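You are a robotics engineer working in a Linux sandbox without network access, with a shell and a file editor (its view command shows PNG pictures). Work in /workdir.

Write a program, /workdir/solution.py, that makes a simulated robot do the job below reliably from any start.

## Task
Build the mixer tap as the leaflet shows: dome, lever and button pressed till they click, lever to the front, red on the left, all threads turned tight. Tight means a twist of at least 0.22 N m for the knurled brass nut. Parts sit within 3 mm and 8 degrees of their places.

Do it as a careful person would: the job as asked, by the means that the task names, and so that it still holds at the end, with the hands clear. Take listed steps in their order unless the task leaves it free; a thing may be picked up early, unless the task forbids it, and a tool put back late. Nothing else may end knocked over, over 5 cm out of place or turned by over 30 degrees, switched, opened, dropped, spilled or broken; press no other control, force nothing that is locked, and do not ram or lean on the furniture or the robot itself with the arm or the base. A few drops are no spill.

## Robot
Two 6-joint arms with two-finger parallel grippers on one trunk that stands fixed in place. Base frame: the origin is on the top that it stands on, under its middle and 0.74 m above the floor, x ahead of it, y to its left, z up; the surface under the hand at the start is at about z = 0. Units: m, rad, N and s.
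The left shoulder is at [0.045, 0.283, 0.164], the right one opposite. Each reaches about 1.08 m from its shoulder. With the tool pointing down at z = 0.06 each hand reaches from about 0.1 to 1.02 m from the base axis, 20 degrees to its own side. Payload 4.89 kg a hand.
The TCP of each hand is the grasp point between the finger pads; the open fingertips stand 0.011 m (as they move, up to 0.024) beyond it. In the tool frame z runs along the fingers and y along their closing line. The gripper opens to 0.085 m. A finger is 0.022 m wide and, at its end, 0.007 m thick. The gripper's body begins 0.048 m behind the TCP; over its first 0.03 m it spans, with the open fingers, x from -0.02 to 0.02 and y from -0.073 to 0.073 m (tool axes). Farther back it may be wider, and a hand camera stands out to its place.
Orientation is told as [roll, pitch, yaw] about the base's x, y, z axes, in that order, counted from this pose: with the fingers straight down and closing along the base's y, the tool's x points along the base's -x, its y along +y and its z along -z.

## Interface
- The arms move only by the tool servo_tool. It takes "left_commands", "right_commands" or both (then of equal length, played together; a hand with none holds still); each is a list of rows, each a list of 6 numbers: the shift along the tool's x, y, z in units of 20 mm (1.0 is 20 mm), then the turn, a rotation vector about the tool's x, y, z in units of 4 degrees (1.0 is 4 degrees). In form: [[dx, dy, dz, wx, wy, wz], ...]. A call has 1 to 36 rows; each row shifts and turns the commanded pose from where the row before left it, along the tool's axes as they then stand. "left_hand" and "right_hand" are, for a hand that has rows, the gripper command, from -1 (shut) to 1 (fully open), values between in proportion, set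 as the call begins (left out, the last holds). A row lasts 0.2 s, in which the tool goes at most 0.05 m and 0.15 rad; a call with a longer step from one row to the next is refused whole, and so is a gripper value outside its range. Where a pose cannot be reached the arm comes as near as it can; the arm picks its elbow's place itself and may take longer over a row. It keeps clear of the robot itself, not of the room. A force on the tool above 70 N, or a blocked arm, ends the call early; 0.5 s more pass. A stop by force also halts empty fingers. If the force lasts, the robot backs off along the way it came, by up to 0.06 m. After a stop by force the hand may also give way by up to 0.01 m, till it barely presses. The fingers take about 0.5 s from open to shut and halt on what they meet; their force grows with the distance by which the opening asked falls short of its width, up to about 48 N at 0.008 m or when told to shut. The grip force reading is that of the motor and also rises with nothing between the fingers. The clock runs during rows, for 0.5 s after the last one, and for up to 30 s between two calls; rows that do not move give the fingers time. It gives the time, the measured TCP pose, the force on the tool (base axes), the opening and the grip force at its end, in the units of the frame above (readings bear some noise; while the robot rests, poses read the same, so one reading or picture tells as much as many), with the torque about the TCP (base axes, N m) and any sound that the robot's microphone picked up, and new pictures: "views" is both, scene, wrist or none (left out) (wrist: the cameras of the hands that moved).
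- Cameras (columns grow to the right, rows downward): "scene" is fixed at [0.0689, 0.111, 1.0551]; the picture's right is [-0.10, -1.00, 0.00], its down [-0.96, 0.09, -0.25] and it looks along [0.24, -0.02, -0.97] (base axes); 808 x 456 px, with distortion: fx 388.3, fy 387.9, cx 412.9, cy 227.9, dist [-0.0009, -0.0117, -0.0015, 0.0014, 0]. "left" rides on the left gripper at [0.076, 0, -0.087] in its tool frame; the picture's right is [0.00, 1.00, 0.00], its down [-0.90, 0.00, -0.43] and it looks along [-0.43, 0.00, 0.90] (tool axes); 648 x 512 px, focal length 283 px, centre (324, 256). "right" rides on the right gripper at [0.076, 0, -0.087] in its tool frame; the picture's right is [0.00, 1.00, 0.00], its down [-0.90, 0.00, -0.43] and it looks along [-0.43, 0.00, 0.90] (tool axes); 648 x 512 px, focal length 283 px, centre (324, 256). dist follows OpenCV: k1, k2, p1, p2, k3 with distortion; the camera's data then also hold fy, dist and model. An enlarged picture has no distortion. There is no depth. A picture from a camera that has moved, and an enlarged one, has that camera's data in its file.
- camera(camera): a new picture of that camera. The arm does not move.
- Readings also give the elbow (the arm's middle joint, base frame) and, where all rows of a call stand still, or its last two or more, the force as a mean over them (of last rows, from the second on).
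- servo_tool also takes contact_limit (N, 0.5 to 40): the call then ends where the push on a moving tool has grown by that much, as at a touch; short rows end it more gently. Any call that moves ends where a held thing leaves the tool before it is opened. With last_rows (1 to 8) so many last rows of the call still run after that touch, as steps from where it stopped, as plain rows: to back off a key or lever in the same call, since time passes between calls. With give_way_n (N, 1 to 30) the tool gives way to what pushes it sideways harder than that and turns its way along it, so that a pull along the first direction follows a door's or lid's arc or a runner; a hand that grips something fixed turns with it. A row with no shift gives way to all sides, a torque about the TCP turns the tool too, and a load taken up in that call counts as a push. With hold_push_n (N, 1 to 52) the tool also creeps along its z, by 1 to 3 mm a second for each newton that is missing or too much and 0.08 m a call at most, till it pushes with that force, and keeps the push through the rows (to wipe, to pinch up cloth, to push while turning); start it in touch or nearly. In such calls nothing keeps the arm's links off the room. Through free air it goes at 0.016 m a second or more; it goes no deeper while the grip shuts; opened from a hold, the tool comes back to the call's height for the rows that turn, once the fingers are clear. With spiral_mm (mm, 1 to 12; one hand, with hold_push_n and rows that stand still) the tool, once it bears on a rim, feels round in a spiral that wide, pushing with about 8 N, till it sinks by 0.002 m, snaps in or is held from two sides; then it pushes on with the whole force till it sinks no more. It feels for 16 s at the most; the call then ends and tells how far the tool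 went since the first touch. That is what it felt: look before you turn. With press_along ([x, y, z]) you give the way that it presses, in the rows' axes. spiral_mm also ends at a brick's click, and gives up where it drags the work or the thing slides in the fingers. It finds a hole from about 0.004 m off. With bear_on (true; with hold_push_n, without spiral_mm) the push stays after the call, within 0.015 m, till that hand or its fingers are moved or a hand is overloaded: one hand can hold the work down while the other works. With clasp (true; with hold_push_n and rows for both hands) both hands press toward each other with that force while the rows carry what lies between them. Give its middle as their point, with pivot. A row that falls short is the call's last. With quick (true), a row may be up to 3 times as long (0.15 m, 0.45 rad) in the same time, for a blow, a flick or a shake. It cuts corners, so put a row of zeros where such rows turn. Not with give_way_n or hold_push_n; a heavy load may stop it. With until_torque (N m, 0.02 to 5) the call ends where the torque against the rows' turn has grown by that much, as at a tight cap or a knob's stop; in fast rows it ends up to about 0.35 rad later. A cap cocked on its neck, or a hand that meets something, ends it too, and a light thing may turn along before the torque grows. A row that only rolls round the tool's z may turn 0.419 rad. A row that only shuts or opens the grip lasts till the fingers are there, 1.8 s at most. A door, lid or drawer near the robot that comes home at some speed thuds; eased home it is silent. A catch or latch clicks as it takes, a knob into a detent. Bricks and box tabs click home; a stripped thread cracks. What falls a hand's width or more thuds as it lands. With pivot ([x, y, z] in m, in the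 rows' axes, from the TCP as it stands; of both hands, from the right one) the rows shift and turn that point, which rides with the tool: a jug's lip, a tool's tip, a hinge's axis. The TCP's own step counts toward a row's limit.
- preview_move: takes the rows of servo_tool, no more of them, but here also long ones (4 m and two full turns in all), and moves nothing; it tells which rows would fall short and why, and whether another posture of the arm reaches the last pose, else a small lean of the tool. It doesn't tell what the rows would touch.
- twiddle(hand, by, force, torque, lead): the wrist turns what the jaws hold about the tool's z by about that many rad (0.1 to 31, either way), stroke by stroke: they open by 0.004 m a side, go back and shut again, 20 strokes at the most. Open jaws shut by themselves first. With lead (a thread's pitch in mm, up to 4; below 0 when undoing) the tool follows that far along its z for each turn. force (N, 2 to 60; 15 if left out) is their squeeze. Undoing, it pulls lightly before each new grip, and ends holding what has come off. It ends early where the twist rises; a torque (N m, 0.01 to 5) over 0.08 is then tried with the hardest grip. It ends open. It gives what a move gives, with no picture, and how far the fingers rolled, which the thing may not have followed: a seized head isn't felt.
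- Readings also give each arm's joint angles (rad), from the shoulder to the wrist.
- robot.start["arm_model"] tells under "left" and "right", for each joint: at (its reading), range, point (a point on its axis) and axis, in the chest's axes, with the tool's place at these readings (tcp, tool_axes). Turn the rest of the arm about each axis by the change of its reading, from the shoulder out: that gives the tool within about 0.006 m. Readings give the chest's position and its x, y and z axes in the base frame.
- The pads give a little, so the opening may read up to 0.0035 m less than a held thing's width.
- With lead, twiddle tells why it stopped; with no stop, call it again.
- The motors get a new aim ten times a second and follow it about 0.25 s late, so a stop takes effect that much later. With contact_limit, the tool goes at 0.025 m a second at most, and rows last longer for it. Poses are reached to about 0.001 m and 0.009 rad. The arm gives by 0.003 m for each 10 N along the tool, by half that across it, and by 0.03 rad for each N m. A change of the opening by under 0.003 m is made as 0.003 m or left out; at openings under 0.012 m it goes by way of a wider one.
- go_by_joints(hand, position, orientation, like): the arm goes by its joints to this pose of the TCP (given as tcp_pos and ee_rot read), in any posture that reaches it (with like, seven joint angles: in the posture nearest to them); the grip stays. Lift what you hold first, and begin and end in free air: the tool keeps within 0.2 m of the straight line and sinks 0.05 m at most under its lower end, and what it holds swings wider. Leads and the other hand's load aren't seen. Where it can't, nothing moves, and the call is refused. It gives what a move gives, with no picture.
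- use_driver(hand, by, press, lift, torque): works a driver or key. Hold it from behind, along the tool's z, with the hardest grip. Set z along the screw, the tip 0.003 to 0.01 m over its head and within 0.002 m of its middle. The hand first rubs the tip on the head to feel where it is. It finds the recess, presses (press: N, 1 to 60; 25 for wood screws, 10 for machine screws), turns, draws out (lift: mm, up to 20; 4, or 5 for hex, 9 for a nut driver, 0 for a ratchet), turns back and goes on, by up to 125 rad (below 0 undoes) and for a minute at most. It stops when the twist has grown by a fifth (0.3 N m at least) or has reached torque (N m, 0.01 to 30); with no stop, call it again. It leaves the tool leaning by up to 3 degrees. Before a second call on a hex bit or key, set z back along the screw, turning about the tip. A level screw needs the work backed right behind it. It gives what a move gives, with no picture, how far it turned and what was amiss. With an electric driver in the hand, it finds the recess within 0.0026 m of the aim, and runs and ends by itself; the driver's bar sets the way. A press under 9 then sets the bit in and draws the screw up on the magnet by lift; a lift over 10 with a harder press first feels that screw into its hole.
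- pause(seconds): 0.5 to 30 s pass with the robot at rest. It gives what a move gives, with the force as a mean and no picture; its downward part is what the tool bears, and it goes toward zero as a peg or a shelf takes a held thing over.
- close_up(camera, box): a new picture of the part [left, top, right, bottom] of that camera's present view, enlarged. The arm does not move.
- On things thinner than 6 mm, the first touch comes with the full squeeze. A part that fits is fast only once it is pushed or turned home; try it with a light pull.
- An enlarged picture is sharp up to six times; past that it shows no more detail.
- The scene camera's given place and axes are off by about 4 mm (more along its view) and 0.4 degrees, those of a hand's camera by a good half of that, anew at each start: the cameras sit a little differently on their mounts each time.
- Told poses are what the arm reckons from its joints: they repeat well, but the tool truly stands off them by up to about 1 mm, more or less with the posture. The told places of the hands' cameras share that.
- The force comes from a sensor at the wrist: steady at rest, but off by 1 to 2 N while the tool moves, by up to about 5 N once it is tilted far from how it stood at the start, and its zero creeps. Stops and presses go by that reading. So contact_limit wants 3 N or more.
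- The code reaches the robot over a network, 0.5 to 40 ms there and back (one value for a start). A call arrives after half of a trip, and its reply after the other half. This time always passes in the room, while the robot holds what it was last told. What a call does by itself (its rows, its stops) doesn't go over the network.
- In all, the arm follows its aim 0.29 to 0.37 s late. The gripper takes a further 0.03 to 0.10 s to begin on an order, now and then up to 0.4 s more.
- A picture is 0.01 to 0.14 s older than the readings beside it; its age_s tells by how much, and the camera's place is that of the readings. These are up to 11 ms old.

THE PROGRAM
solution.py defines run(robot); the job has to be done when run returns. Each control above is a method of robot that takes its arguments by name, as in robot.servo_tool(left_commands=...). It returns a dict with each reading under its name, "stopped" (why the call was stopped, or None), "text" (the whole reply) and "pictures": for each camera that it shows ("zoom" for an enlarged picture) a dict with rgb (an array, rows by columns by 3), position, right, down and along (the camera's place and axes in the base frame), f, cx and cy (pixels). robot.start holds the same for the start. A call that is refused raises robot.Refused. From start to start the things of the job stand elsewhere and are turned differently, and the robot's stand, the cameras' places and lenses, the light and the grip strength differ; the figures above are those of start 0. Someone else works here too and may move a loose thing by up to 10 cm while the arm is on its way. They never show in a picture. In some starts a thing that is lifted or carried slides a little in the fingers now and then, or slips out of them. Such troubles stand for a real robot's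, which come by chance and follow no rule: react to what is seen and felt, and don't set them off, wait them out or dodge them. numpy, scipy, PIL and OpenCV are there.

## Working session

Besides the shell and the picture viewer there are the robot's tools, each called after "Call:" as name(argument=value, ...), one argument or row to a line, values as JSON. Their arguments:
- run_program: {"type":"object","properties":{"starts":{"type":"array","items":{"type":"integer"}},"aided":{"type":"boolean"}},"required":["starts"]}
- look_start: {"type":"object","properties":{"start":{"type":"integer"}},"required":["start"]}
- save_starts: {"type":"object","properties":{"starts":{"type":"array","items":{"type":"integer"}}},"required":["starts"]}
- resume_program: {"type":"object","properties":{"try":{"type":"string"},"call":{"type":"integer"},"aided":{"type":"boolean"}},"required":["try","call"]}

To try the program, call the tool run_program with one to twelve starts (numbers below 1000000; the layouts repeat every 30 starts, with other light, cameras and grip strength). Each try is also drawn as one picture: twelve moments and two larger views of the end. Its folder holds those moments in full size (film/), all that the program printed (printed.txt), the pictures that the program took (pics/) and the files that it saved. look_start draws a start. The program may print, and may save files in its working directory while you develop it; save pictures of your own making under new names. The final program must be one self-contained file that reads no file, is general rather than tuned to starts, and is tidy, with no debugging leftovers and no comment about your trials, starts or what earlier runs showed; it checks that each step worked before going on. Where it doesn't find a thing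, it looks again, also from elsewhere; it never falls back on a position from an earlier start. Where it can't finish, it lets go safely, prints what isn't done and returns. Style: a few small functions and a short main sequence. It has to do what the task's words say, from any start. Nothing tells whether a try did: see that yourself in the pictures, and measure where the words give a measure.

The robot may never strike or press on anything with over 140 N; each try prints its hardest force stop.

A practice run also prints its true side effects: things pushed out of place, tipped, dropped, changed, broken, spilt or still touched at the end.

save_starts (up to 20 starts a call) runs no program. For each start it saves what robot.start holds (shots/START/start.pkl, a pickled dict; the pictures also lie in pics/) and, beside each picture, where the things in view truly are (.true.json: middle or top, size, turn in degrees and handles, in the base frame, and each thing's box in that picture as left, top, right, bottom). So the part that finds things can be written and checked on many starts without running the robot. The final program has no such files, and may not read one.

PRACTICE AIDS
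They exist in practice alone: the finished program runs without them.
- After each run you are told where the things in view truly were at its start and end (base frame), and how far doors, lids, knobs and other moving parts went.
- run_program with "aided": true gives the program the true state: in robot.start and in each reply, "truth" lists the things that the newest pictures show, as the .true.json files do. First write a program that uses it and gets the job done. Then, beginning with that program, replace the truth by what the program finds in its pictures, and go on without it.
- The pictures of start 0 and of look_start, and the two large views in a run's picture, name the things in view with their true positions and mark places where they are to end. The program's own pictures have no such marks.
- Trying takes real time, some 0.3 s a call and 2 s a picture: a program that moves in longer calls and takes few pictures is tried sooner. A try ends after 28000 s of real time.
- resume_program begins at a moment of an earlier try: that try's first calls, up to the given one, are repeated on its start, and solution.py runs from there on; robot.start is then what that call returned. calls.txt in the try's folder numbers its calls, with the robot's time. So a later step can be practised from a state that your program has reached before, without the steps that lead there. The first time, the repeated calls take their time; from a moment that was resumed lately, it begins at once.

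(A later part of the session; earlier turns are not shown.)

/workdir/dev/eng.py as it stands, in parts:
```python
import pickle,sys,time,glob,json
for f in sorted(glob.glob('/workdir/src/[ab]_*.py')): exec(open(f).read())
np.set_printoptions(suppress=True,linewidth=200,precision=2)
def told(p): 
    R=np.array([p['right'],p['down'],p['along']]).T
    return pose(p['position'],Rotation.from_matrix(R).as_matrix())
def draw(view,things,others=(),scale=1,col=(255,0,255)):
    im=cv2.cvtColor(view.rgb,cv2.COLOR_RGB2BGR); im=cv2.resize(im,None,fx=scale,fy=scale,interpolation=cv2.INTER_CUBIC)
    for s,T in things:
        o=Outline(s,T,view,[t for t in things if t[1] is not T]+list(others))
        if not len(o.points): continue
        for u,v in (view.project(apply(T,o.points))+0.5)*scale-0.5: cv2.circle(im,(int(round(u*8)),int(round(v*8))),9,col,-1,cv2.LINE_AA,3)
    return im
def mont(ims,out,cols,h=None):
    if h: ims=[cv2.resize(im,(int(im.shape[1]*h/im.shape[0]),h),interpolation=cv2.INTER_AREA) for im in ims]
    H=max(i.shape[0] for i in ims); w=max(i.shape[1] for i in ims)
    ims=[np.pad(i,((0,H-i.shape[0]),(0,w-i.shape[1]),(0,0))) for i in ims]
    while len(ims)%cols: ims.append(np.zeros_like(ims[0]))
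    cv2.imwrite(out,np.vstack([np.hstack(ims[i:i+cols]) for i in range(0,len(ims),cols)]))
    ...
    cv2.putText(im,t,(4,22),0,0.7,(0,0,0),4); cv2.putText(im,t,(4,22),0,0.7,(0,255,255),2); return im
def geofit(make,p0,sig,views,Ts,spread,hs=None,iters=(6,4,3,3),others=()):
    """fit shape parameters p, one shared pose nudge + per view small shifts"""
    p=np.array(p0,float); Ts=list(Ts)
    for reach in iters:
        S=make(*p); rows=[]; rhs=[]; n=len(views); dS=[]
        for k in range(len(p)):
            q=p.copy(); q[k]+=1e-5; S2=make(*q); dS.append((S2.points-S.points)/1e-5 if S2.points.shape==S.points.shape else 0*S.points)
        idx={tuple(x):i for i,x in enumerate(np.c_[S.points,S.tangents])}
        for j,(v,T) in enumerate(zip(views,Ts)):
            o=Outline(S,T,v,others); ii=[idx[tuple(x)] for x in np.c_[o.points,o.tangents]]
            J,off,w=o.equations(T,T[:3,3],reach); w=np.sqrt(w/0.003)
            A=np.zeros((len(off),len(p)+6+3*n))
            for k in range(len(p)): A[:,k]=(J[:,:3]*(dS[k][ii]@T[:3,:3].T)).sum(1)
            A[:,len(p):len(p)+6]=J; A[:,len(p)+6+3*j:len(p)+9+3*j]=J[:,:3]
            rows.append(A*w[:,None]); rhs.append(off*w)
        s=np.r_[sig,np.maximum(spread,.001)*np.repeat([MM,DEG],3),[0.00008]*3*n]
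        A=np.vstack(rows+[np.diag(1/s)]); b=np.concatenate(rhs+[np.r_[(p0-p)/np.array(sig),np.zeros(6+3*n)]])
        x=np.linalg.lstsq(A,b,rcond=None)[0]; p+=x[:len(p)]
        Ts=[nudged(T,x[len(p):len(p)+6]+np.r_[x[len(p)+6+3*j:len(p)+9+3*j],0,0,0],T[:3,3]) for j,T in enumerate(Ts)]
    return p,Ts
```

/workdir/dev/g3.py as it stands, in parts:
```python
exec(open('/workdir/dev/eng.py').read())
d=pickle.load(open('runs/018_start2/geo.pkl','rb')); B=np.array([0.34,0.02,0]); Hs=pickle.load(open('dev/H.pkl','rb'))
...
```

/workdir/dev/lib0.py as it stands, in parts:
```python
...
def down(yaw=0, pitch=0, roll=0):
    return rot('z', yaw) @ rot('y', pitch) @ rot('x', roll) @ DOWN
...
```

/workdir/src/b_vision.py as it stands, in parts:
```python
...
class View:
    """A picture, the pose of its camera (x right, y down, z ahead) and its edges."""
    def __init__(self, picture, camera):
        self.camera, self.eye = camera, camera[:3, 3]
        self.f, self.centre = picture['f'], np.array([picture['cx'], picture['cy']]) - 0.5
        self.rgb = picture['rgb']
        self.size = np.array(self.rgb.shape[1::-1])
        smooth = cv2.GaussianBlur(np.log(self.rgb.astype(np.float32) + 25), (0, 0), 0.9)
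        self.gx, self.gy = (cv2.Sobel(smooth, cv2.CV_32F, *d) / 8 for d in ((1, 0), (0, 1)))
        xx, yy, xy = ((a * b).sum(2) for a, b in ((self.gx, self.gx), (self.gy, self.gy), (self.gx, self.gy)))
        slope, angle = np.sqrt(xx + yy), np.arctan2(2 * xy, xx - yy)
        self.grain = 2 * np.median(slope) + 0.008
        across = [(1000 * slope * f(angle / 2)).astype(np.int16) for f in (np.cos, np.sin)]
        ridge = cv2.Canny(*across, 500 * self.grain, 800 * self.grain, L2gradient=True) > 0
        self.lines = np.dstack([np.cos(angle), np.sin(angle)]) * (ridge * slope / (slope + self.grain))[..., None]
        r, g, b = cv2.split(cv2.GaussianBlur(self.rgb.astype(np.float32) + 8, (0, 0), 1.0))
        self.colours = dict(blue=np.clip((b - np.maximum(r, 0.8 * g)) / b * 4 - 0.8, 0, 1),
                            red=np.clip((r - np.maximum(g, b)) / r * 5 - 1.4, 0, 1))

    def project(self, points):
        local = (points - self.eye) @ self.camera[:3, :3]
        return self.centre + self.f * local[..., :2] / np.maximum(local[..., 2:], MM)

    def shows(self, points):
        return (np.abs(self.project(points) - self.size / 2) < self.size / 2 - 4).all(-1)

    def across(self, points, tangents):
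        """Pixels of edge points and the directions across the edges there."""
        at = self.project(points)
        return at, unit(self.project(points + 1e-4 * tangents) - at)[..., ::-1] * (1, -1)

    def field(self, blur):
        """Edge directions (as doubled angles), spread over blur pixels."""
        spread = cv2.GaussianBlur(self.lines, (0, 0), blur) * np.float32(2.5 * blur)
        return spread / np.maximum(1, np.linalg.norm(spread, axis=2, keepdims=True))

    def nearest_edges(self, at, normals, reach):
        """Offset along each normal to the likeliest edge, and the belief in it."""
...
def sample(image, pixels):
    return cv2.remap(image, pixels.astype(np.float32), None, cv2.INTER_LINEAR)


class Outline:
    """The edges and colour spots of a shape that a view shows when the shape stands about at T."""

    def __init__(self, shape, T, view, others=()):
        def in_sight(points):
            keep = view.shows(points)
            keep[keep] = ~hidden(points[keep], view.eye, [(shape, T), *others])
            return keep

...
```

```bash
cd /workdir; cat > src/a_geometry.py <<'E'
"""Builds the mixer tap of the leaflet.

Every part is a small 3-D model whose edges are fitted to the hand cameras' pictures: on the bench,
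in the fingers and on the tap. One loop per part looks at its state and does the next thing: find it,
pick it up, pass it to the other hand if it lies the wrong way, put it on, press or screw it home.
"""
import itertools
from dataclasses import dataclass

import cv2
import numpy as np
from scipy.optimize import least_squares
from scipy.spatial import cKDTree
from scipy.spatial.transform import Rotation

MM, DEG = 0.001, np.pi / 180
X, Y, Z = np.eye(3)


class Trouble(Exception):
    """A step did not work out."""


# ---------------------------------------------------------------- poses (4 x 4 matrices)

def pose(position=(0, 0, 0), axes=np.eye(3)):
    T = np.eye(4)
    T[:3, :3], T[:3, 3] = axes, position
    return T


def turn(vector):
    return Rotation.from_rotvec(vector).as_matrix()


def turn_of(T):
    return Rotation.from_matrix(T[:3, :3]).as_rotvec()


def shift(x=0, y=0, z=0):
    """A shift given in mm."""
    return pose(np.array([x, y, z]) * MM)


def spin(axis, degrees):
    return pose(axes=turn(axis * degrees * DEG))


def inv(T):
    return pose(-T[:3, 3] @ T[:3, :3], T[:3, :3].T)


def apply(T, points):
    return np.asarray(points) @ T[:3, :3].T + T[:3, 3]


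def unit(v):
    return v / (np.linalg.norm(v, axis=-1, keepdims=True) + 1e-12)


def angle(a, b):
    return np.degrees(np.arccos(np.clip(unit(a) @ unit(b), -1, 1)))


def apart(A, B):
    return np.linalg.norm(A[:3, 3] - B[:3, 3])


DOWN = spin(Y, 180)


# ---------------------------------------------------------------- shapes (given in mm)

def lathe(*profile, n=40, arc=(0, 360), at=(0, 0)):
    """Rings of a turned body; the profile (radius, height) runs up the outside."""
    a = np.linspace(*arc, n + 1) * DEG
    return np.array([np.c_[at[0] + r * np.cos(a), at[1] + r * np.sin(a), np.full(n + 1, z)] for r, z in profile])


def capped(rings):
    ends = rings[[0, -1], :-1].mean(1, keepdims=True) + 0 * rings[0]
    return np.array([ends[0], *rings, ends[1]])


def bar(*sections):
    """Rings of a bar along x, through sections (x, y range, z range)."""
    return capped(np.array([[(x, y[j], z[k]) for j, k in ((1, 0), (1, 1), (0, 1), (0, 0), (1, 0))]
                            for x, y, z in sections], float))


def block(x, y, z):
    return bar((x[0], y, z), (x[1], y, z))


def pipe(radius, *path):
    """Rings of a pipe along a path of (x, z) points."""
    path = np.array([(x, 0, z) for x, z in path], float)
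    a = np.linspace(0, 360, 21)[:, None] * DEG
    return capped(np.array([p + radius * (np.cos(a) * Y + np.sin(a) * np.cross(t, Y))
                            for p, t in zip(path, unit(np.gradient(path, axis=0)))]))


def spaced(count):
    """For runs of count[i] samples: the run of each sample, and its number in that run."""
    run = np.repeat(np.arange(len(count)), count)
    return run, np.arange(len(run)) - (np.cumsum(count) - count)[run]


def surface_points(quads, step):
    """Points at most step apart all over the quads."""
    sides = np.linalg.norm(quads - np.roll(quads, -1, 1), axis=2)
    n = np.maximum(np.ceil(np.maximum(sides[:, :2], sides[:, 2:]) / step), 1).astype(int)
    i, k = spaced((n + 1).prod(1))
    u, v = (np.c_[k % (n[i, 0] + 1), k // (n[i, 0] + 1)] / n[i]).T[..., None]
    a, b, c, d = quads[i].transpose(1, 0, 2)
    points = (1 - v) * (a + u * (b - a)) + v * (d + u * (c - d))
    return points[np.unique(np.round(points / (step / 4)), axis=0, return_index=True)[1]]


class Shape:
    """A rigid thing's surface, with samples of its edges, of its coloured faces and of all of it."""

    def __init__(self, *plain, step=3, **coloured):
        quads, edges = {}, []
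        for colour, pieces in [(None, plain), *coloured.items()]:
            for g in (rings * MM for rings in pieces):
                q = np.stack([g[:-1, :-1], g[:-1, 1:], g[1:, 1:], g[1:, :-1]], 2)
                n = unit(np.cross(q[:, :, 2] - q[:, :, 0], q[:, :, 3] - q[:, :, 1]))
                round_edges = np.stack([q[:, :, 0], q[:, :, 1], n, np.roll(n, 1, 0)], 2)
                edges.append(round_edges[0 if np.allclose(g[0], g[-1]) else 1:].reshape(-1, 4, 3))
                edges.append(np.stack([q[:, :, 0], q[:, :, 3], n, np.roll(n, 1, 1)], 2).reshape(-1, 4, 3))
                quads.setdefault(colour, []).extend(q.reshape(-1, 4, 3))
        faces, edges = np.concatenate(list(quads.values())), np.concatenate(edges)
        self.triangles = np.concatenate([faces[:, [0, 1, 2]], faces[:, [0, 2, 3]]])
        self.cloud = surface_points(faces, min(step + 1, 8) * MM)
        self.spots = {colour: np.mean(quads[colour], axis=1) for colour in coloured}
        span = edges[:, 1] - edges[:, 0]
        length = np.linalg.norm(span, axis=1)
        count = np.ceil(length / (step * MM) - 1e-6).astype(int)
        i, k = spaced(count)
        self.points, self.tangents = edges[i, 0] + ((k + 0.5) / count[i])[:, None] * span[i], unit(span[i])
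        self.normals, self.lengths = edges[i, 2:], length[i] / count[i]
        self.sharp = (self.normals[:, 0] * self.normals[:, 1]).sum(1) < 0.85
        self.middle = self.points.mean(0)


def hidden(points, eye, things):
    """Which points lie behind any of the things, each a (shape, pose), as seen from eye."""
    t = np.concatenate([apply(T, shape.triangles) for shape, T in things]) - eye
    normals = np.cross(np.roll(t, -1, 1), np.roll(t, -2, 1))
    volume = (normals[:, 0] * t[:, 0]).sum(1)
    front = volume < -1e-14
    rays = (points - eye) * (1 - 0.6 * MM / np.linalg.norm(points - eye, axis=1, keepdims=True))
    weights = (normals[front] / volume[front, None, None]).astype(np.float32) @ rays.T.astype(np.float32)
    return ((weights.min(1) > 0) & (weights.sum(1) > 1)).any(0)
E
cat > src/b_kit.py <<'E'


# ---------------------------------------------------------------- the kit (mm, degrees)
# A part's frame has its origin at the foot of its axis; built in, z is up and -x is the front.
# The board's frame lies on the table, under the tap's axis.

@dataclass(eq=False)
class Part:
    name: str
    shape: Shape
    home: tuple                 # its holder on the board
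    entry: float                # height of its foot as it first meets the tap
    seat: float                 # ... and when it is home
    top: tuple                  # opening of the fingertips that press it home, and the height they press at
    grips: tuple                # (height, width, how far the fingertips go past it); the first is for building
    yaws: tuple = tuple(range(0, 360, 15))      # ways round that the fingers can close on it
    rests: tuple = ((0, 0), (180, 0))           # ways it can lie: turns about its x and its y
    keyed: bool = False         # goes on one way round only
    rolls: int = 1              # turns about its axis that look much alike
    clicks: bool = False
    mate: str = 'column'        # what it is aimed at


PLATE = block((-70, 70), (-80, 80), (15, 53))
SLAB = block((-195, 105), (-310, 310), (0, 15))
BOARD = Shape(SLAB, PLATE, step=8)
COLUMN = Shape(lathe((0, 53), (21, 53), (21, 128), (20, 129), (18.7, 129), (17.85, 128), (17.85, 95), (0, 95)))
HOLDERS = Shape(*(lathe((0, 15), (r, 15), (r, z), (0, z), n=16, at=at) for r, z, at in (
    (26, 21, (-130, 135)), (18, 25, (-130, 135)), (23, 29, (-45, 255)), (23, 29, (-135, 255)), (20, 31, (67, 165)),
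    (7, 46, (-82, 165)), (24, 19, (-35, -150)), (26, 19, (60, -150)), (20, 21, (55, -255)))),
    block((-143, -117), (-258, -232), (15, 27)), block((-156, -104), (-161, -109), (15, 27)),
    *(block(x, y, (15, 27)) for x in ((-80, -45), (45, 80)) for y in ((-90, -55), (55, 90))), step=5)
LEAFLET = Shape(bar((0, (-210, 210), (0, 3)), (130, (-210, 210), (258, 265))), step=10)
GLIDE_RING = Shape(lathe((22.2, 0), (26.4, 0), (27, 0.6), (27, 3.4), (26.4, 4), (22.2, 4), (21.1, 2.9), (21.1, 1.1),
                         (22.2, 0)))
HALF_BUTTON = (0, 0), (4.8, 0), (4.8, 5.3), (9, 5.3), (9, 12.4), (7.8, 14), (0, 14)
ON_EDGE = (0, 0), (180, 0), (90, 0)

PARTS = [
    Part('base ring', Shape(lathe((22.2, 0), (29, 0), (29, 7.4), (27, 10), (22.2, 10), (21.2, 9), (21.2, 1), (22.2, 0))),
         home=(-130, 135, 21), entry=129, seat=53, top=(46, 10), grips=((4, 58, 6),)),
    Part('lower glide ring', GLIDE_RING, home=(-45, 255, 27), entry=129, seat=63, top=(46, 4), grips=((2, 54, 5),),
         rests=((0, 0),)),
    Part('spout', Shape(lathe((22.5, 0), (26.3, 0), (27, 0.7), (27, 43.3), (26.3, 44), (22.5, 44), (21.2, 42.7),
                              (21.2, 1.3), (22.5, 0)),
                        pipe(10, (-24, 22), (-40, 22), (-46, 23.3), (-132, 56.3), (-140, 57.5), (-146, 54.5),
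                             (-149, 48), (-149, 31))),
         home=(67, 165, 15), entry=129, seat=67, top=(46, 44), grips=((38, 54, 5), (6, 54, 5)), yaws=(90, 270),
         rests=((0, 0), (0, -12), (0, -23), (90, 0), (-90, 0), (180, -12)), keyed=True),
    Part('upper glide ring', GLIDE_RING, home=(-135, 255, 27), entry=129, seat=111, top=(46, 4), grips=((2, 54, 5),),
         rests=((0, 0),)),
    Part('cartridge', Shape(lathe((12, 33), (12, 43), (11, 44), (0, 44)),
                            lathe((6.36, 43), (6.36, 60.7), (4.7, 62), (0, 62), n=4, arc=(45, 405)),
                            blue=[lathe((0, 0), (16.5, 0), (17.5, 1), (17.5, 34), (12, 34), (0, 34))],
                            red=[block((-20.5, -17.4), (-2.4, 2.4), (27, 34))]),
         home=(-130, -135, 15), entry=129, seat=95, top=(0, 62), grips=((54, 9, 8), (14, 35, 13)),
         yaws=(0, 90, 180, 270), rests=((0, 0), (90, 0)), keyed=True, rolls=8),
    Part('nut', Shape(lathe((21.5, 0), (24, 0), (24.7, 1), (24.7, 13.8), (24, 15), (12.65, 15), (12.65, 12),
                            (20.5, 12), (20.5, 1), (21.5, 0))),
         home=(-35, -150, 19), entry=129, seat=117.5, top=(34, 15), grips=((7.5, 49.5, 6),), rests=ON_EDGE),
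    Part('dome', Shape(lathe((26, 0), (28.5, 0), (28.5, 15.5), (27.2, 19), (25, 22), (20, 24.8), (13.4, 25.4),
                             (13.4, 23.4), (22, 22), (26, 15), (26, 0))),
         home=(60, -150, 19), entry=132.5, seat=116.5, top=(28, 25), grips=((8, 57, 6.5),), rests=ON_EDGE,
         clicks=True, mate='nut'),
    Part('lever', Shape(lathe((0, 0), (20.5, 0), (21.9, 1.3), (21.9, 20.5), (21.3, 22.4), (19.2, 24), (5.1, 24),
                              (5.1, 18), (0, 18)),
                        bar((-93, (-8, 8), (27.3, 33)), (-15, (-10.5, 10.5), (12, 19)))),
         home=(55, -255, 21), entry=157, seat=145, top=(0, 24), grips=((12, 44, 7),),
         yaws=(0, 180, 20, -20, 160, 200, 40, -40, 140, 220),
         rests=((0, 0), (0, -18), (180, 8), (90, 0), (-90, 0)), keyed=True, clicks=True, mate='cartridge'),
    Part('button', Shape(red=[lathe(*HALF_BUTTON, n=12, arc=(0, 180))], blue=[lathe(*HALF_BUTTON, n=12, arc=(180, 360))],
                         step=1.5),
         home=(-130, -245, 22), entry=169, seat=164, top=(0, 14), grips=((9, 18, 2.5),), rests=ON_EDGE,
         keyed=True, rolls=8, clicks=True, mate='lever'),
]
E
python - <<'E'
import os
os.rename('/workdir/src/b_vision.py','/workdir/src/c_vision.py')
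s=open('/workdir/src/c_vision.py').read()
s=s[:s.index('class Outline')]
s=s.replace("slope, angle = np.sqrt(xx + yy), np.arctan2(2 * xy, xx - yy)","slope, doubled = np.sqrt(xx + yy), np.arctan2(2 * xy, xx - yy)").replace("f(angle / 2)","f(doubled / 2)").replace("np.cos(angle), np.sin(angle)","np.cos(doubled), np.sin(doubled)")
s=s.replace("        self.rgb = picture['rgb']\n","        self.rgb, self.fields = picture['rgb'], {}\n")
s=s.replace('''        spread = cv2.GaussianBlur(self.lines, (0, 0), blur) * np.float32(2.5 * blur)
        return spread / np.maximum(1, np.linalg.norm(spread, axis=2, keepdims=True))
''','''        blur = 1.5 ** max(0, round(np.log(blur) / np.log(1.5)))
        if blur not in self.fields:
            field = cv2.GaussianBlur(self.lines, (0, 0), blur) * np.float32(2.5 * blur)
            self.fields[blur] = field / np.maximum(1, np.linalg.norm(field, axis=2, keepdims=True))
        return self.fields[blur]
''')
s+='''def doubled_angle(normals):
    return np.stack([normals[..., 0] ** 2 - normals[..., 1] ** 2, 2 * normals[..., 0] * normals[..., 1]], -1)


class Outline:
    """The edges and colour spots of a shape that a view shows when the shape stands about at T."""

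    def __init__(self, shape, T, view, others=()):
        def in_sight(points):
            keep = view.shows(points)
            keep[keep] = ~hidden(points[keep], view.eye, [(shape, T), *others])
            return keep

        eye = apply(inv(T), view.eye)
        facing = np.einsum('nij,nj->ni', shape.normals, eye - shape.points) > 0
        i = np.flatnonzero((facing[:, 0] != facing[:, 1]) | (shape.sharp & facing[:, 0]))
        i = i[in_sight(apply(T, shape.points[i]))]
        self.view, self.points, self.tangents = view, shape.points[i], shape.tangents[i]
        self.lengths = shape.lengths[i] * np.linalg.norm(np.cross(unit(eye - self.points), self.tangents), axis=1)
        spots = {colour: p[in_sight(apply(T, p))] for colour, p in shape.spots.items()}
        self.spots = {colour: p[::1 + len(p) // 16] for colour, p in spots.items() if len(p)}
        self.scale = view.f / np.linalg.norm(shape.middle - eye)

    def evenly(self, count):
        i = np.searchsorted(np.cumsum(self.lengths), np.linspace(0, self.lengths.sum(), count, endpoint=False))
        return self.points[i], self.tangents[i]

    def colour_scores(self, poses):
        score = np.zeros(len(poses))
        for colour, spots in self.spots.items():
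            at = self.view.project(spots @ poses[:, :3, :3].transpose(0, 2, 1) + poses[:, None, :3, 3])
            score += 0.2 * (sample(self.view.colours[colour], at).mean(1) - 0.5)
        return score

    def scores(self, poses, blur):
        """How well the picture bears out each of many poses, with a tolerance of blur metres."""
        points, tangents = (p @ poses[:, :3, :3].transpose(0, 2, 1) for p in self.evenly(120))
        at, normals = self.view.across(points + poses[:, None, :3, 3], tangents)
        field = sample(self.view.field(blur * self.scale), at)
        return (field * doubled_angle(normals)).sum(2).mean(1) + self.colour_scores(poses)

    def equations(self, T, pivot, reach):
        """Linear equations for the nudge that brings the edges onto those of the picture."""
        view, points = self.view, apply(T, self.points)
        at, n = view.across(points, self.tangents @ T[:3, :3].T)
        offset, belief = view.nearest_edges(at, n, reach)
        depth = (points - view.eye) @ view.camera[:3, 2:3]
        g = np.c_[n * view.f, -(n * (at - view.centre)).sum(1)] @ view.camera[:3, :3].T / depth
        return np.c_[g, np.cross(self.points - pivot, g @ T[:3, :3])], offset, belief * self.lengths


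def nudged(T, deltas, pivot):
    """T shifted by each of deltas[:, :3] and turned by deltas[:, 3:] about its own axes through pivot."""
    poses = np.tile(T, (len(deltas), 1, 1))
    poses[:, :3, :3] = T[:3, :3] @ turn(deltas[:, 3:])
    poses[:, :3, 3] = apply(T, pivot) + deltas[:, :3] - poses[:, :3, :3] @ pivot
    return poses


def polish(outlines, T, guess, pivot, spread, reaches):
    """Pulls T onto the pictures' edges; gives the pose and how well they bear it out."""
    for reach in reaches:
        J, offset, weight = map(np.concatenate, zip(*(o.equations(T, pivot, reach) for o in outlines)))
        J, whole = J * spread, sum(o.lengths.sum() for o in outlines)
        so_far = np.r_[apply(T, pivot) - apply(guess, pivot), turn_of(inv(guess) @ T)] / spread
        pull = J.T * weight * 150 / whole
        T = nudged(T, spread * np.linalg.solve(pull @ J + np.eye(6), pull @ offset - so_far)[None], pivot)[0]
    return T, weight.sum() / whole + np.mean([o.colour_scores(T[None]) for o in outlines])


def fit(shape, guess, views, spread, others=(), effort=1):
    """The pose near guess that the views bear out best, and how well (about 0 to 1).

    spread: how far guess may be off along x, y and z (mm), in tilt and about the shape's axis (degrees)."""
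    def outlines_at(T):
        return [o for o in (Outline(shape, T, view, others) for view in views) if len(o.points) > 12]

    spread = np.maximum(np.array(spread)[[0, 1, 2, 3, 3, 4]], 0.01) * np.repeat([MM, DEG], 3)
    blur = 0.1 * max(spread[:3].max(), spread[3:].max() * shape.points.std(0).max())
    random, kept, T = np.random.default_rng(effort), np.zeros((1, 6)), guess
    for width, count in zip(np.geomspace(1, 0.1, 2 + effort), itertools.chain([3000 * effort], itertools.repeat(1000))):
        outlines = outlines_at(T)
        if not outlines:
            return guess, 0.0
        deltas = np.r_[kept, kept[np.arange(count) % len(kept)] + random.uniform(-width, width, (count, 6)) * spread]
        poses = nudged(guess, deltas, shape.middle)
        order = np.argsort(-sum(o.scores(poses, blur * width) for o in outlines))
        kept, T = deltas[order[:12]], poses[order[0]]
    T, _ = best(polish(outlines, poses[i], guess, shape.middle, spread, (6, 4, 3)) for i in order[:9:4])
    outlines = outlines_at(T)
    return polish(outlines, T, guess, shape.middle, spread, (4, 3, 3, 3)) if outlines else (guess, 0.0)


def best(results):
    return max(results, key=lambda result: result[1])


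def fit_part(part, guess, views, spread, others=(), effort=1):
    """Like fit, but also tries the turns of the part that look much alike."""
    T, quality = fit(part.shape, guess, views, spread, others, effort)
    if part.rolls > 1:
        rolled = best(fit(part.shape, T @ spin(Z, 360 * k / part.rolls), views, (1, 1, 1, 2, 200 / part.rolls), others)
                      for k in range(part.rolls))
        if rolled[1] > quality + 0.03:
            return rolled
    return T, quality
'''
open('/workdir/src/c_vision.py','w').write(s)
s=open('/workdir/dev/eng.py').read()
s=s.replace("src/[ab]_*.py","src/[a-e]_*.py"); s=s[:s.index('def geofit')]+'''def geofit(make,p0,sig,views,Ts,spread,iters=(6,4,3,3),others=lambda j,T:(),own=0.00008):
    p=np.array(p0,float); Ts=list(Ts); O=np.zeros(3)
    for reach in iters:
        S=make(*p); rows=[]; rhs=[]; n=len(views); dS=[]
        for k in range(len(p)):
            q=p.copy(); q[k]+=1e-5; S2=make(*q); dS.append((S2.points-S.points)/1e-5 if S2.points.shape==S.points.shape else 0*S.points)
        idx={tuple(x):i for i,x in enumerate(np.c_[S.points,S.tangents])}
        for j,(v,T) in enumerate(zip(views,Ts)):
            o=Outline(S,T,v,others(j,T)); ii=[idx[tuple(x)] for x in np.c_[o.points,o.tangents]]
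            J,off,w=o.equations(T,O,reach); w=np.sqrt(w/0.003)
            A=np.zeros((len(off),len(p)+6+6*n))
            for k in range(len(p)): A[:,k]=(J[:,:3]*(dS[k][ii]@T[:3,:3].T)).sum(1)
            A[:,len(p):len(p)+6]=J; A[:,len(p)+6+6*j:len(p)+12+6*j]=J
            rows.append(A*w[:,None]); rhs.append(off*w)
        s=np.r_[sig,np.maximum(spread,.001)*np.repeat([MM,DEG],3),([own]*3+[own*10]*3)*n]
        A=np.vstack(rows+[np.diag(1/s)]); b=np.concatenate(rhs+[np.r_[(p0-p)/np.array(sig),np.zeros(6+6*n)]])
        x=np.linalg.lstsq(A,b,rcond=None)[0]; p+=x[:len(p)]
        Ts=[nudged(T,(x[len(p):len(p)+6]+x[len(p)+6+6*j:len(p)+12+6*j])[None],O)[0] for j,T in enumerate(Ts)]
    return p,Ts
'''
open('/workdir/dev/eng.py','w').write(s)
E
cat > src/d_arm.py <<'E'


# ---------------------------------------------------------------- hands and arms

def tip(width):
    """How far the fingertips stand beyond the TCP at an opening (both mm)."""
    return np.interp(width, (18, 35, 54, 58, 85), (24.5, 23.5, 20.5, 19.7, 11))


def hand_boxes(width):
    """Boxes (x, y and z ranges in the tool frame, mm) round a hand: fingers, body, camera."""
    half, end = width / 2, tip(width)
    finger = [((-11, 11), (half, half + 7.5), (end - 38, end)),
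              ((-11, 11), (half, half + 12), (end - 38, end - 18)),
              ((-18, 18), (half - 3, half + 24), (-48, end - 38)),
              ((-20, 20), (half + 24, min(half + 45, 74)), (-48, end - 55))]
    return np.array([*finger, *((x, (-y[1], -y[0]), z) for x, y, z in finger),
                     ((-20, 20), (-74, 74), (-90, -48)), ((-62, 40), (-45, 45), (-145, -78)),
                     ((40, 100), (-25, 25), (-120, -72))])


def hand_shape(width, boxes=slice(None)):
    return Shape(*(block(*box) for box in hand_boxes(width)[boxes]), step=5)


def hand_hits(points, tool, width, margin):
    """Whether any of the points comes within margin (mm) of the hand; the very tips may come closer."""
    boxes = hand_boxes(width) + (-margin, margin)
    boxes[[0, 4], 2, 1] -= 0.7 * margin
    local = apply(inv(tool), points) / MM
    local = local[((local > boxes[:, :, 0].min(0)) & (local < boxes[:, :, 1].max(0))).all(1), None]
    return ((local > boxes[:, :, 0]) & (local < boxes[:, :, 1])).all(2).any()


def swing_and_yaw(tool):
    """A tool's attitude as a yaw about the vertical, then a swing away from straight down."""
    swing = unit(np.cross(tool[:3, 2], Z)) * angle(tool[:3, 2], -Z) * DEG
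    return np.r_[swing, turn_of(pose(axes=turn(-swing)) @ tool @ DOWN)[2]]


def line(start, goal, step=45, eased=True, long_way=False):
    """Poses at most step (mm) apart from start to goal; the hand rolls the short or the long way round."""
    a, change = swing_and_yaw(start), swing_and_yaw(goal) - swing_and_yaw(start)
    change[3] = (change[3] + np.pi) % (2 * np.pi) - np.pi
    change[3] -= long_way * np.sign(change[3]) * 2 * np.pi
    rows = max(apart(start, goal) / (step * MM), (np.linalg.norm(change[:3]) + abs(change[3])) / 0.14)
    shares = np.linspace(0, 1, 2 + int(rows * (1.5 if eased else 1)))[1:]
    shares = shares * shares * (3 - 2 * shares) if eased else shares
    return [pose(start[:3, 3] + s * (goal - start)[:3, 3], turn((a + s * change)[:3]) @ turn((a + s * change)[3] * Z))
            @ DOWN for s in shares]


def rows_along(poses):
    steps = (inv(a) @ b for a, b in zip(poses, poses[1:]))
    return [np.r_[T[:3, 3] / 0.02, turn_of(T) / (4 * DEG)].tolist() for T in steps]


def camera_of(picture):
    axes = np.array([picture[k] for k in ('right', 'down', 'along')]).T
    return pose(picture['position'], Rotation.from_matrix(axes).as_matrix())


class Arm:
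    """One arm: its readings, its moves and its camera."""

    def __init__(self, robot, side):
        self.robot, self.side, self.sign = robot, side, 1 if side == 'left' else -1
        self.part = self.held = self.width = None       # what it holds, that part's pose in the hand, its width
        self.aim, self.clicked = np.eye(4), False
        self.note(robot.start)
        self.lens = robot.start['pictures'][side]
        self.mount = inv(self.tool) @ camera_of(self.lens)
        self.model = {k: np.array(v) for k, v in robot.start['arm_model'][side].items()}
        self.chest = pose(robot.start['chest position'], np.array(robot.start['chest axes']).T)

    def note(self, reply):
        """Takes in the readings; aim follows the commanded pose, which is steadier than one reading."""
        def read(name):
            return np.array(reply[f'{self.side}_{name}'])

        self.tool = pose(read('tcp_pos'), Rotation.from_euler('xyz', read('ee_rot')).as_matrix()) @ DOWN
        self.opening, self.joints, self.force = read('opening') / MM, read('joint angles'), read('wrist_force')
        self.clicked |= 'snap' in reply['text']
        off = inv(self.aim) @ self.tool
        share = 0.3 if apart(self.aim, self.tool) < MM and np.linalg.norm(turn_of(off)) < 0.01 else 1
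        self.aim = self.aim @ pose(share * off[:3, 3], turn(share * turn_of(off)))
        return reply

    def follow(self, poses, width=None, **options):
        """Plays the poses; gives why the move was stopped, if it was."""
        if width is not None:
            options[self.side + '_hand'] = float(np.clip(width / 42.5 - 1, -1, 1))
        for i in range(0, len(poses), 36):
            options[self.side + '_commands'] = rows_along([self.aim, *poses[i:i + 36]])
            self.aim = poses[i:i + 36][-1]
            stopped = self.note(self.robot.servo_tool(**options))['stopped']
            if self.part and self.opening < self.width - 5:
                self.part = None
                raise Trouble('it slipped out of the fingers')
            if stopped:
                return stopped

    def go(self, poses, width=None):
        """A move through free air."""
        stopped = self.follow(poses, width)
        if stopped or apart(self.tool, poses[-1]) > 6 * MM:
            raise Trouble(f'the {self.side} arm did not get there ({stopped})')

    def feel(self, goal, limit, step=4):
        """A slow straight move that ends at a touch of limit newtons; gives whether it did."""
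        return bool(self.follow(line(self.aim, goal, step, eased=False), contact_limit=limit))

    def push(self, newtons, rows=6, **options):
        """Pushes straight down."""
        self.follow([self.aim] * rows, hold_push_n=newtons, press_along=(-Z @ self.tool[:3, :3]).tolist(), **options)

    def grip(self, width):
        self.follow([self.aim], width)

    def picture(self, points, border=8):
        """An enlarged picture of the points and border (mm) round them."""
        local = apply(inv(self.tool @ self.mount), points)
        f, depth = self.lens['f'], np.maximum(local[:, 2:], 0.02)
        pixels = (self.lens['cx'], self.lens['cy']) + f * local[:, :2] / depth
        border = f * border * MM / depth.mean()
        size = np.array(self.lens['rgb'].shape[1::-1])
        low = np.clip(pixels.min(0) - border, 0, size - 30)
        return self.zoom(*low, *np.clip(pixels.max(0) + border, low + 30, size))

    def zoom(self, *box):
        return self.robot.close_up(camera=self.side, box=[int(v) for v in box])['pictures']['zoom']

    def view(self, picture):
        return View(picture, self.tool @ self.mount)

    def fingers(self, tool):
        """The parts of the hand that can hide something from its camera."""
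        return hand_shape(self.opening, slice(9)), tool

    def chain(self, joints):
        """The joints' places and axes, and the tool's pose, at these angles."""
        T, places, axes = self.chest, [], []
        for point, axis, R in zip(self.model['point'], self.model['axis'],
                                  turn(self.model['axis'] * (joints - self.model['at'])[:, None])):
            places.append(apply(T, point))
            axes.append(T[:3, :3] @ axis)
            T = T @ pose(point - R @ point, R)
        return np.array(places), np.array(axes), T @ pose(self.model['tcp'], self.model['tool_axes'].T)

    def track(self, poses, joints):
        """Follows the poses on the arm's model: the last angles and points along the links, or None."""
        links = []
        for goal in poses:
            for _ in range(8):
                places, axes, T = self.chain(joints)
                error = np.r_[goal[:3, 3] - T[:3, 3], turn_of(goal @ inv(T))]
                if np.abs(error).max() < 0.003:
                    break
                J = np.c_[np.cross(axes, T[:3, 3] - places), axes].T
                joints = joints + J.T @ np.linalg.solve(J @ J.T + 1e-3 * np.eye(6), error)
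            low, high = self.model['range'].T
            if np.abs(error).max() > 0.003 or ((joints < low + 0.06) | (joints > high - 0.06))[high > low].any():
                return None
            links.append(np.linspace(places[3:-1], places[4:], 6).reshape(-1, 3))
        return joints, np.concatenate(links)

    def can_follow(self, poses):
        """Asks the robot, which also knows its own body, whether the poses are in reach."""
        poses = [self.aim, *poses[::-1][::1 + len(poses) // 36][::-1]]
        try:
            return 'every row is in reach' in self.robot.preview_move(**{self.side + '_commands': rows_along(poses)})['text']
        except self.robot.Refused:
            return False
E
cat > dev/t1.py <<'E'
exec(open('/workdir/dev/eng.py').read())
class Rb: pass
r=Rb(); r.start=pickle.load(open('shots/2/start.pkl','rb'))
for side in ('left','right'):
    a=Arm(r,side); print(a.mount, (a.chain(a.joints)[2]-a.tool)*1e3,sep='\n')
    t=time.time(); P=line(a.aim,shift(300,0,200)@spin(Z,100)@spin(Y,20)@DOWN); print(len(P),np.abs(rows_along([a.aim]+P)).max(0),a.track(P,a.joints)[0],time.time()-t)
t=time.time(); hand_shape(50); print(time.time()-t)
print([(p.name,len(p.shape.cloud),len(p.shape.points)) for p in PARTS],len(BOARD.cloud),len(LEAFLET.cloud),len(HOLDERS.cloud))
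d=pickle.load(open('runs/018_start2/geo.pkl','rb')); B=np.array([0.34,0.02,0]); Hs=pickle.load(open('dev/H.pkl','rb'))
ims=[]
for i in (0,25):
    v=View(d[i]['pic'],told(d[i]['pic'])@Hs[d[i]['side']]); t=time.time()
    T,q=fit(BOARD,shift(335,0,0),[v],(120,140,0,0,10),effort=3); print(T[:3,3]*1e3,turn_of(T)/DEG,q,time.time()-t)
    L=shift(645,-65,0)@spin(Z,-5)@shift(-96)
    ims.append(draw(v,[(BOARD,T),(HOLDERS,T),(LEAFLET,L),(hand_shape(85,slice(9)),pose(d[i]['p'],d[i]['R']))],scale=1.5))
mont(ims,'pics/m1.png',2)
E
python dev/t1.py
```

```text
[[-0.   -0.9  -0.43  0.08]
 [ 1.   -0.   -0.    0.  ]
 [ 0.   -0.43  0.9  -0.09]
 [ 0.    0.    0.    1.  ]]
[[ 0.    2.45  0.02  0.42]
 [ 2.45 -0.    0.15 -0.14]
 [-0.02  0.15 -0.   -0.28]
 [ 0.    0.    0.    0.  ]]
23 [0.99 0.45 0.51 0.28 0.26 1.63] [ 0.65 -0.14  0.    2.2   2.32  1.34  2.42] 0.012197494506835938
[[-0.   -0.9  -0.43  0.08]
 [ 1.   -0.   -0.    0.  ]
 [ 0.   -0.43  0.9  -0.09]
 [ 0.    0.    0.    1.  ]]
[[-0.   -1.62 -0.   -0.18]
 [-1.62  0.   -0.2   0.12]
 [ 0.   -0.2   0.   -0.07]
 [ 0.    0.    0.    0.  ]]
23 [0.65 1.48 0.22 0.28 0.26 1.63] [ 0.9   0.16  0.    1.76  1.68  1.83 -0.81] 0.0139312744140625
0.007725238800048828
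[('base ring', 760, 1160), ('lower glide ring', 720, 1040), ('spout', 2765, 3698), ('upper glide ring', 720, 1040), ('cartridge', 1159, 1664), ('nut', 680, 1480), ('dome', 1480, 1840), ('lever', 1176, 1692), ('button', 338, 768)] 11276 4887 3847
[384.94  19.28  -0.  ] [ 0.    0.   -0.09] 0.8938487943256913 0.44237303733825684
[384.74  20.84   0.  ] [ 0.   -0.   -0.03] 0.8831394982469065 0.30241894721984863
```

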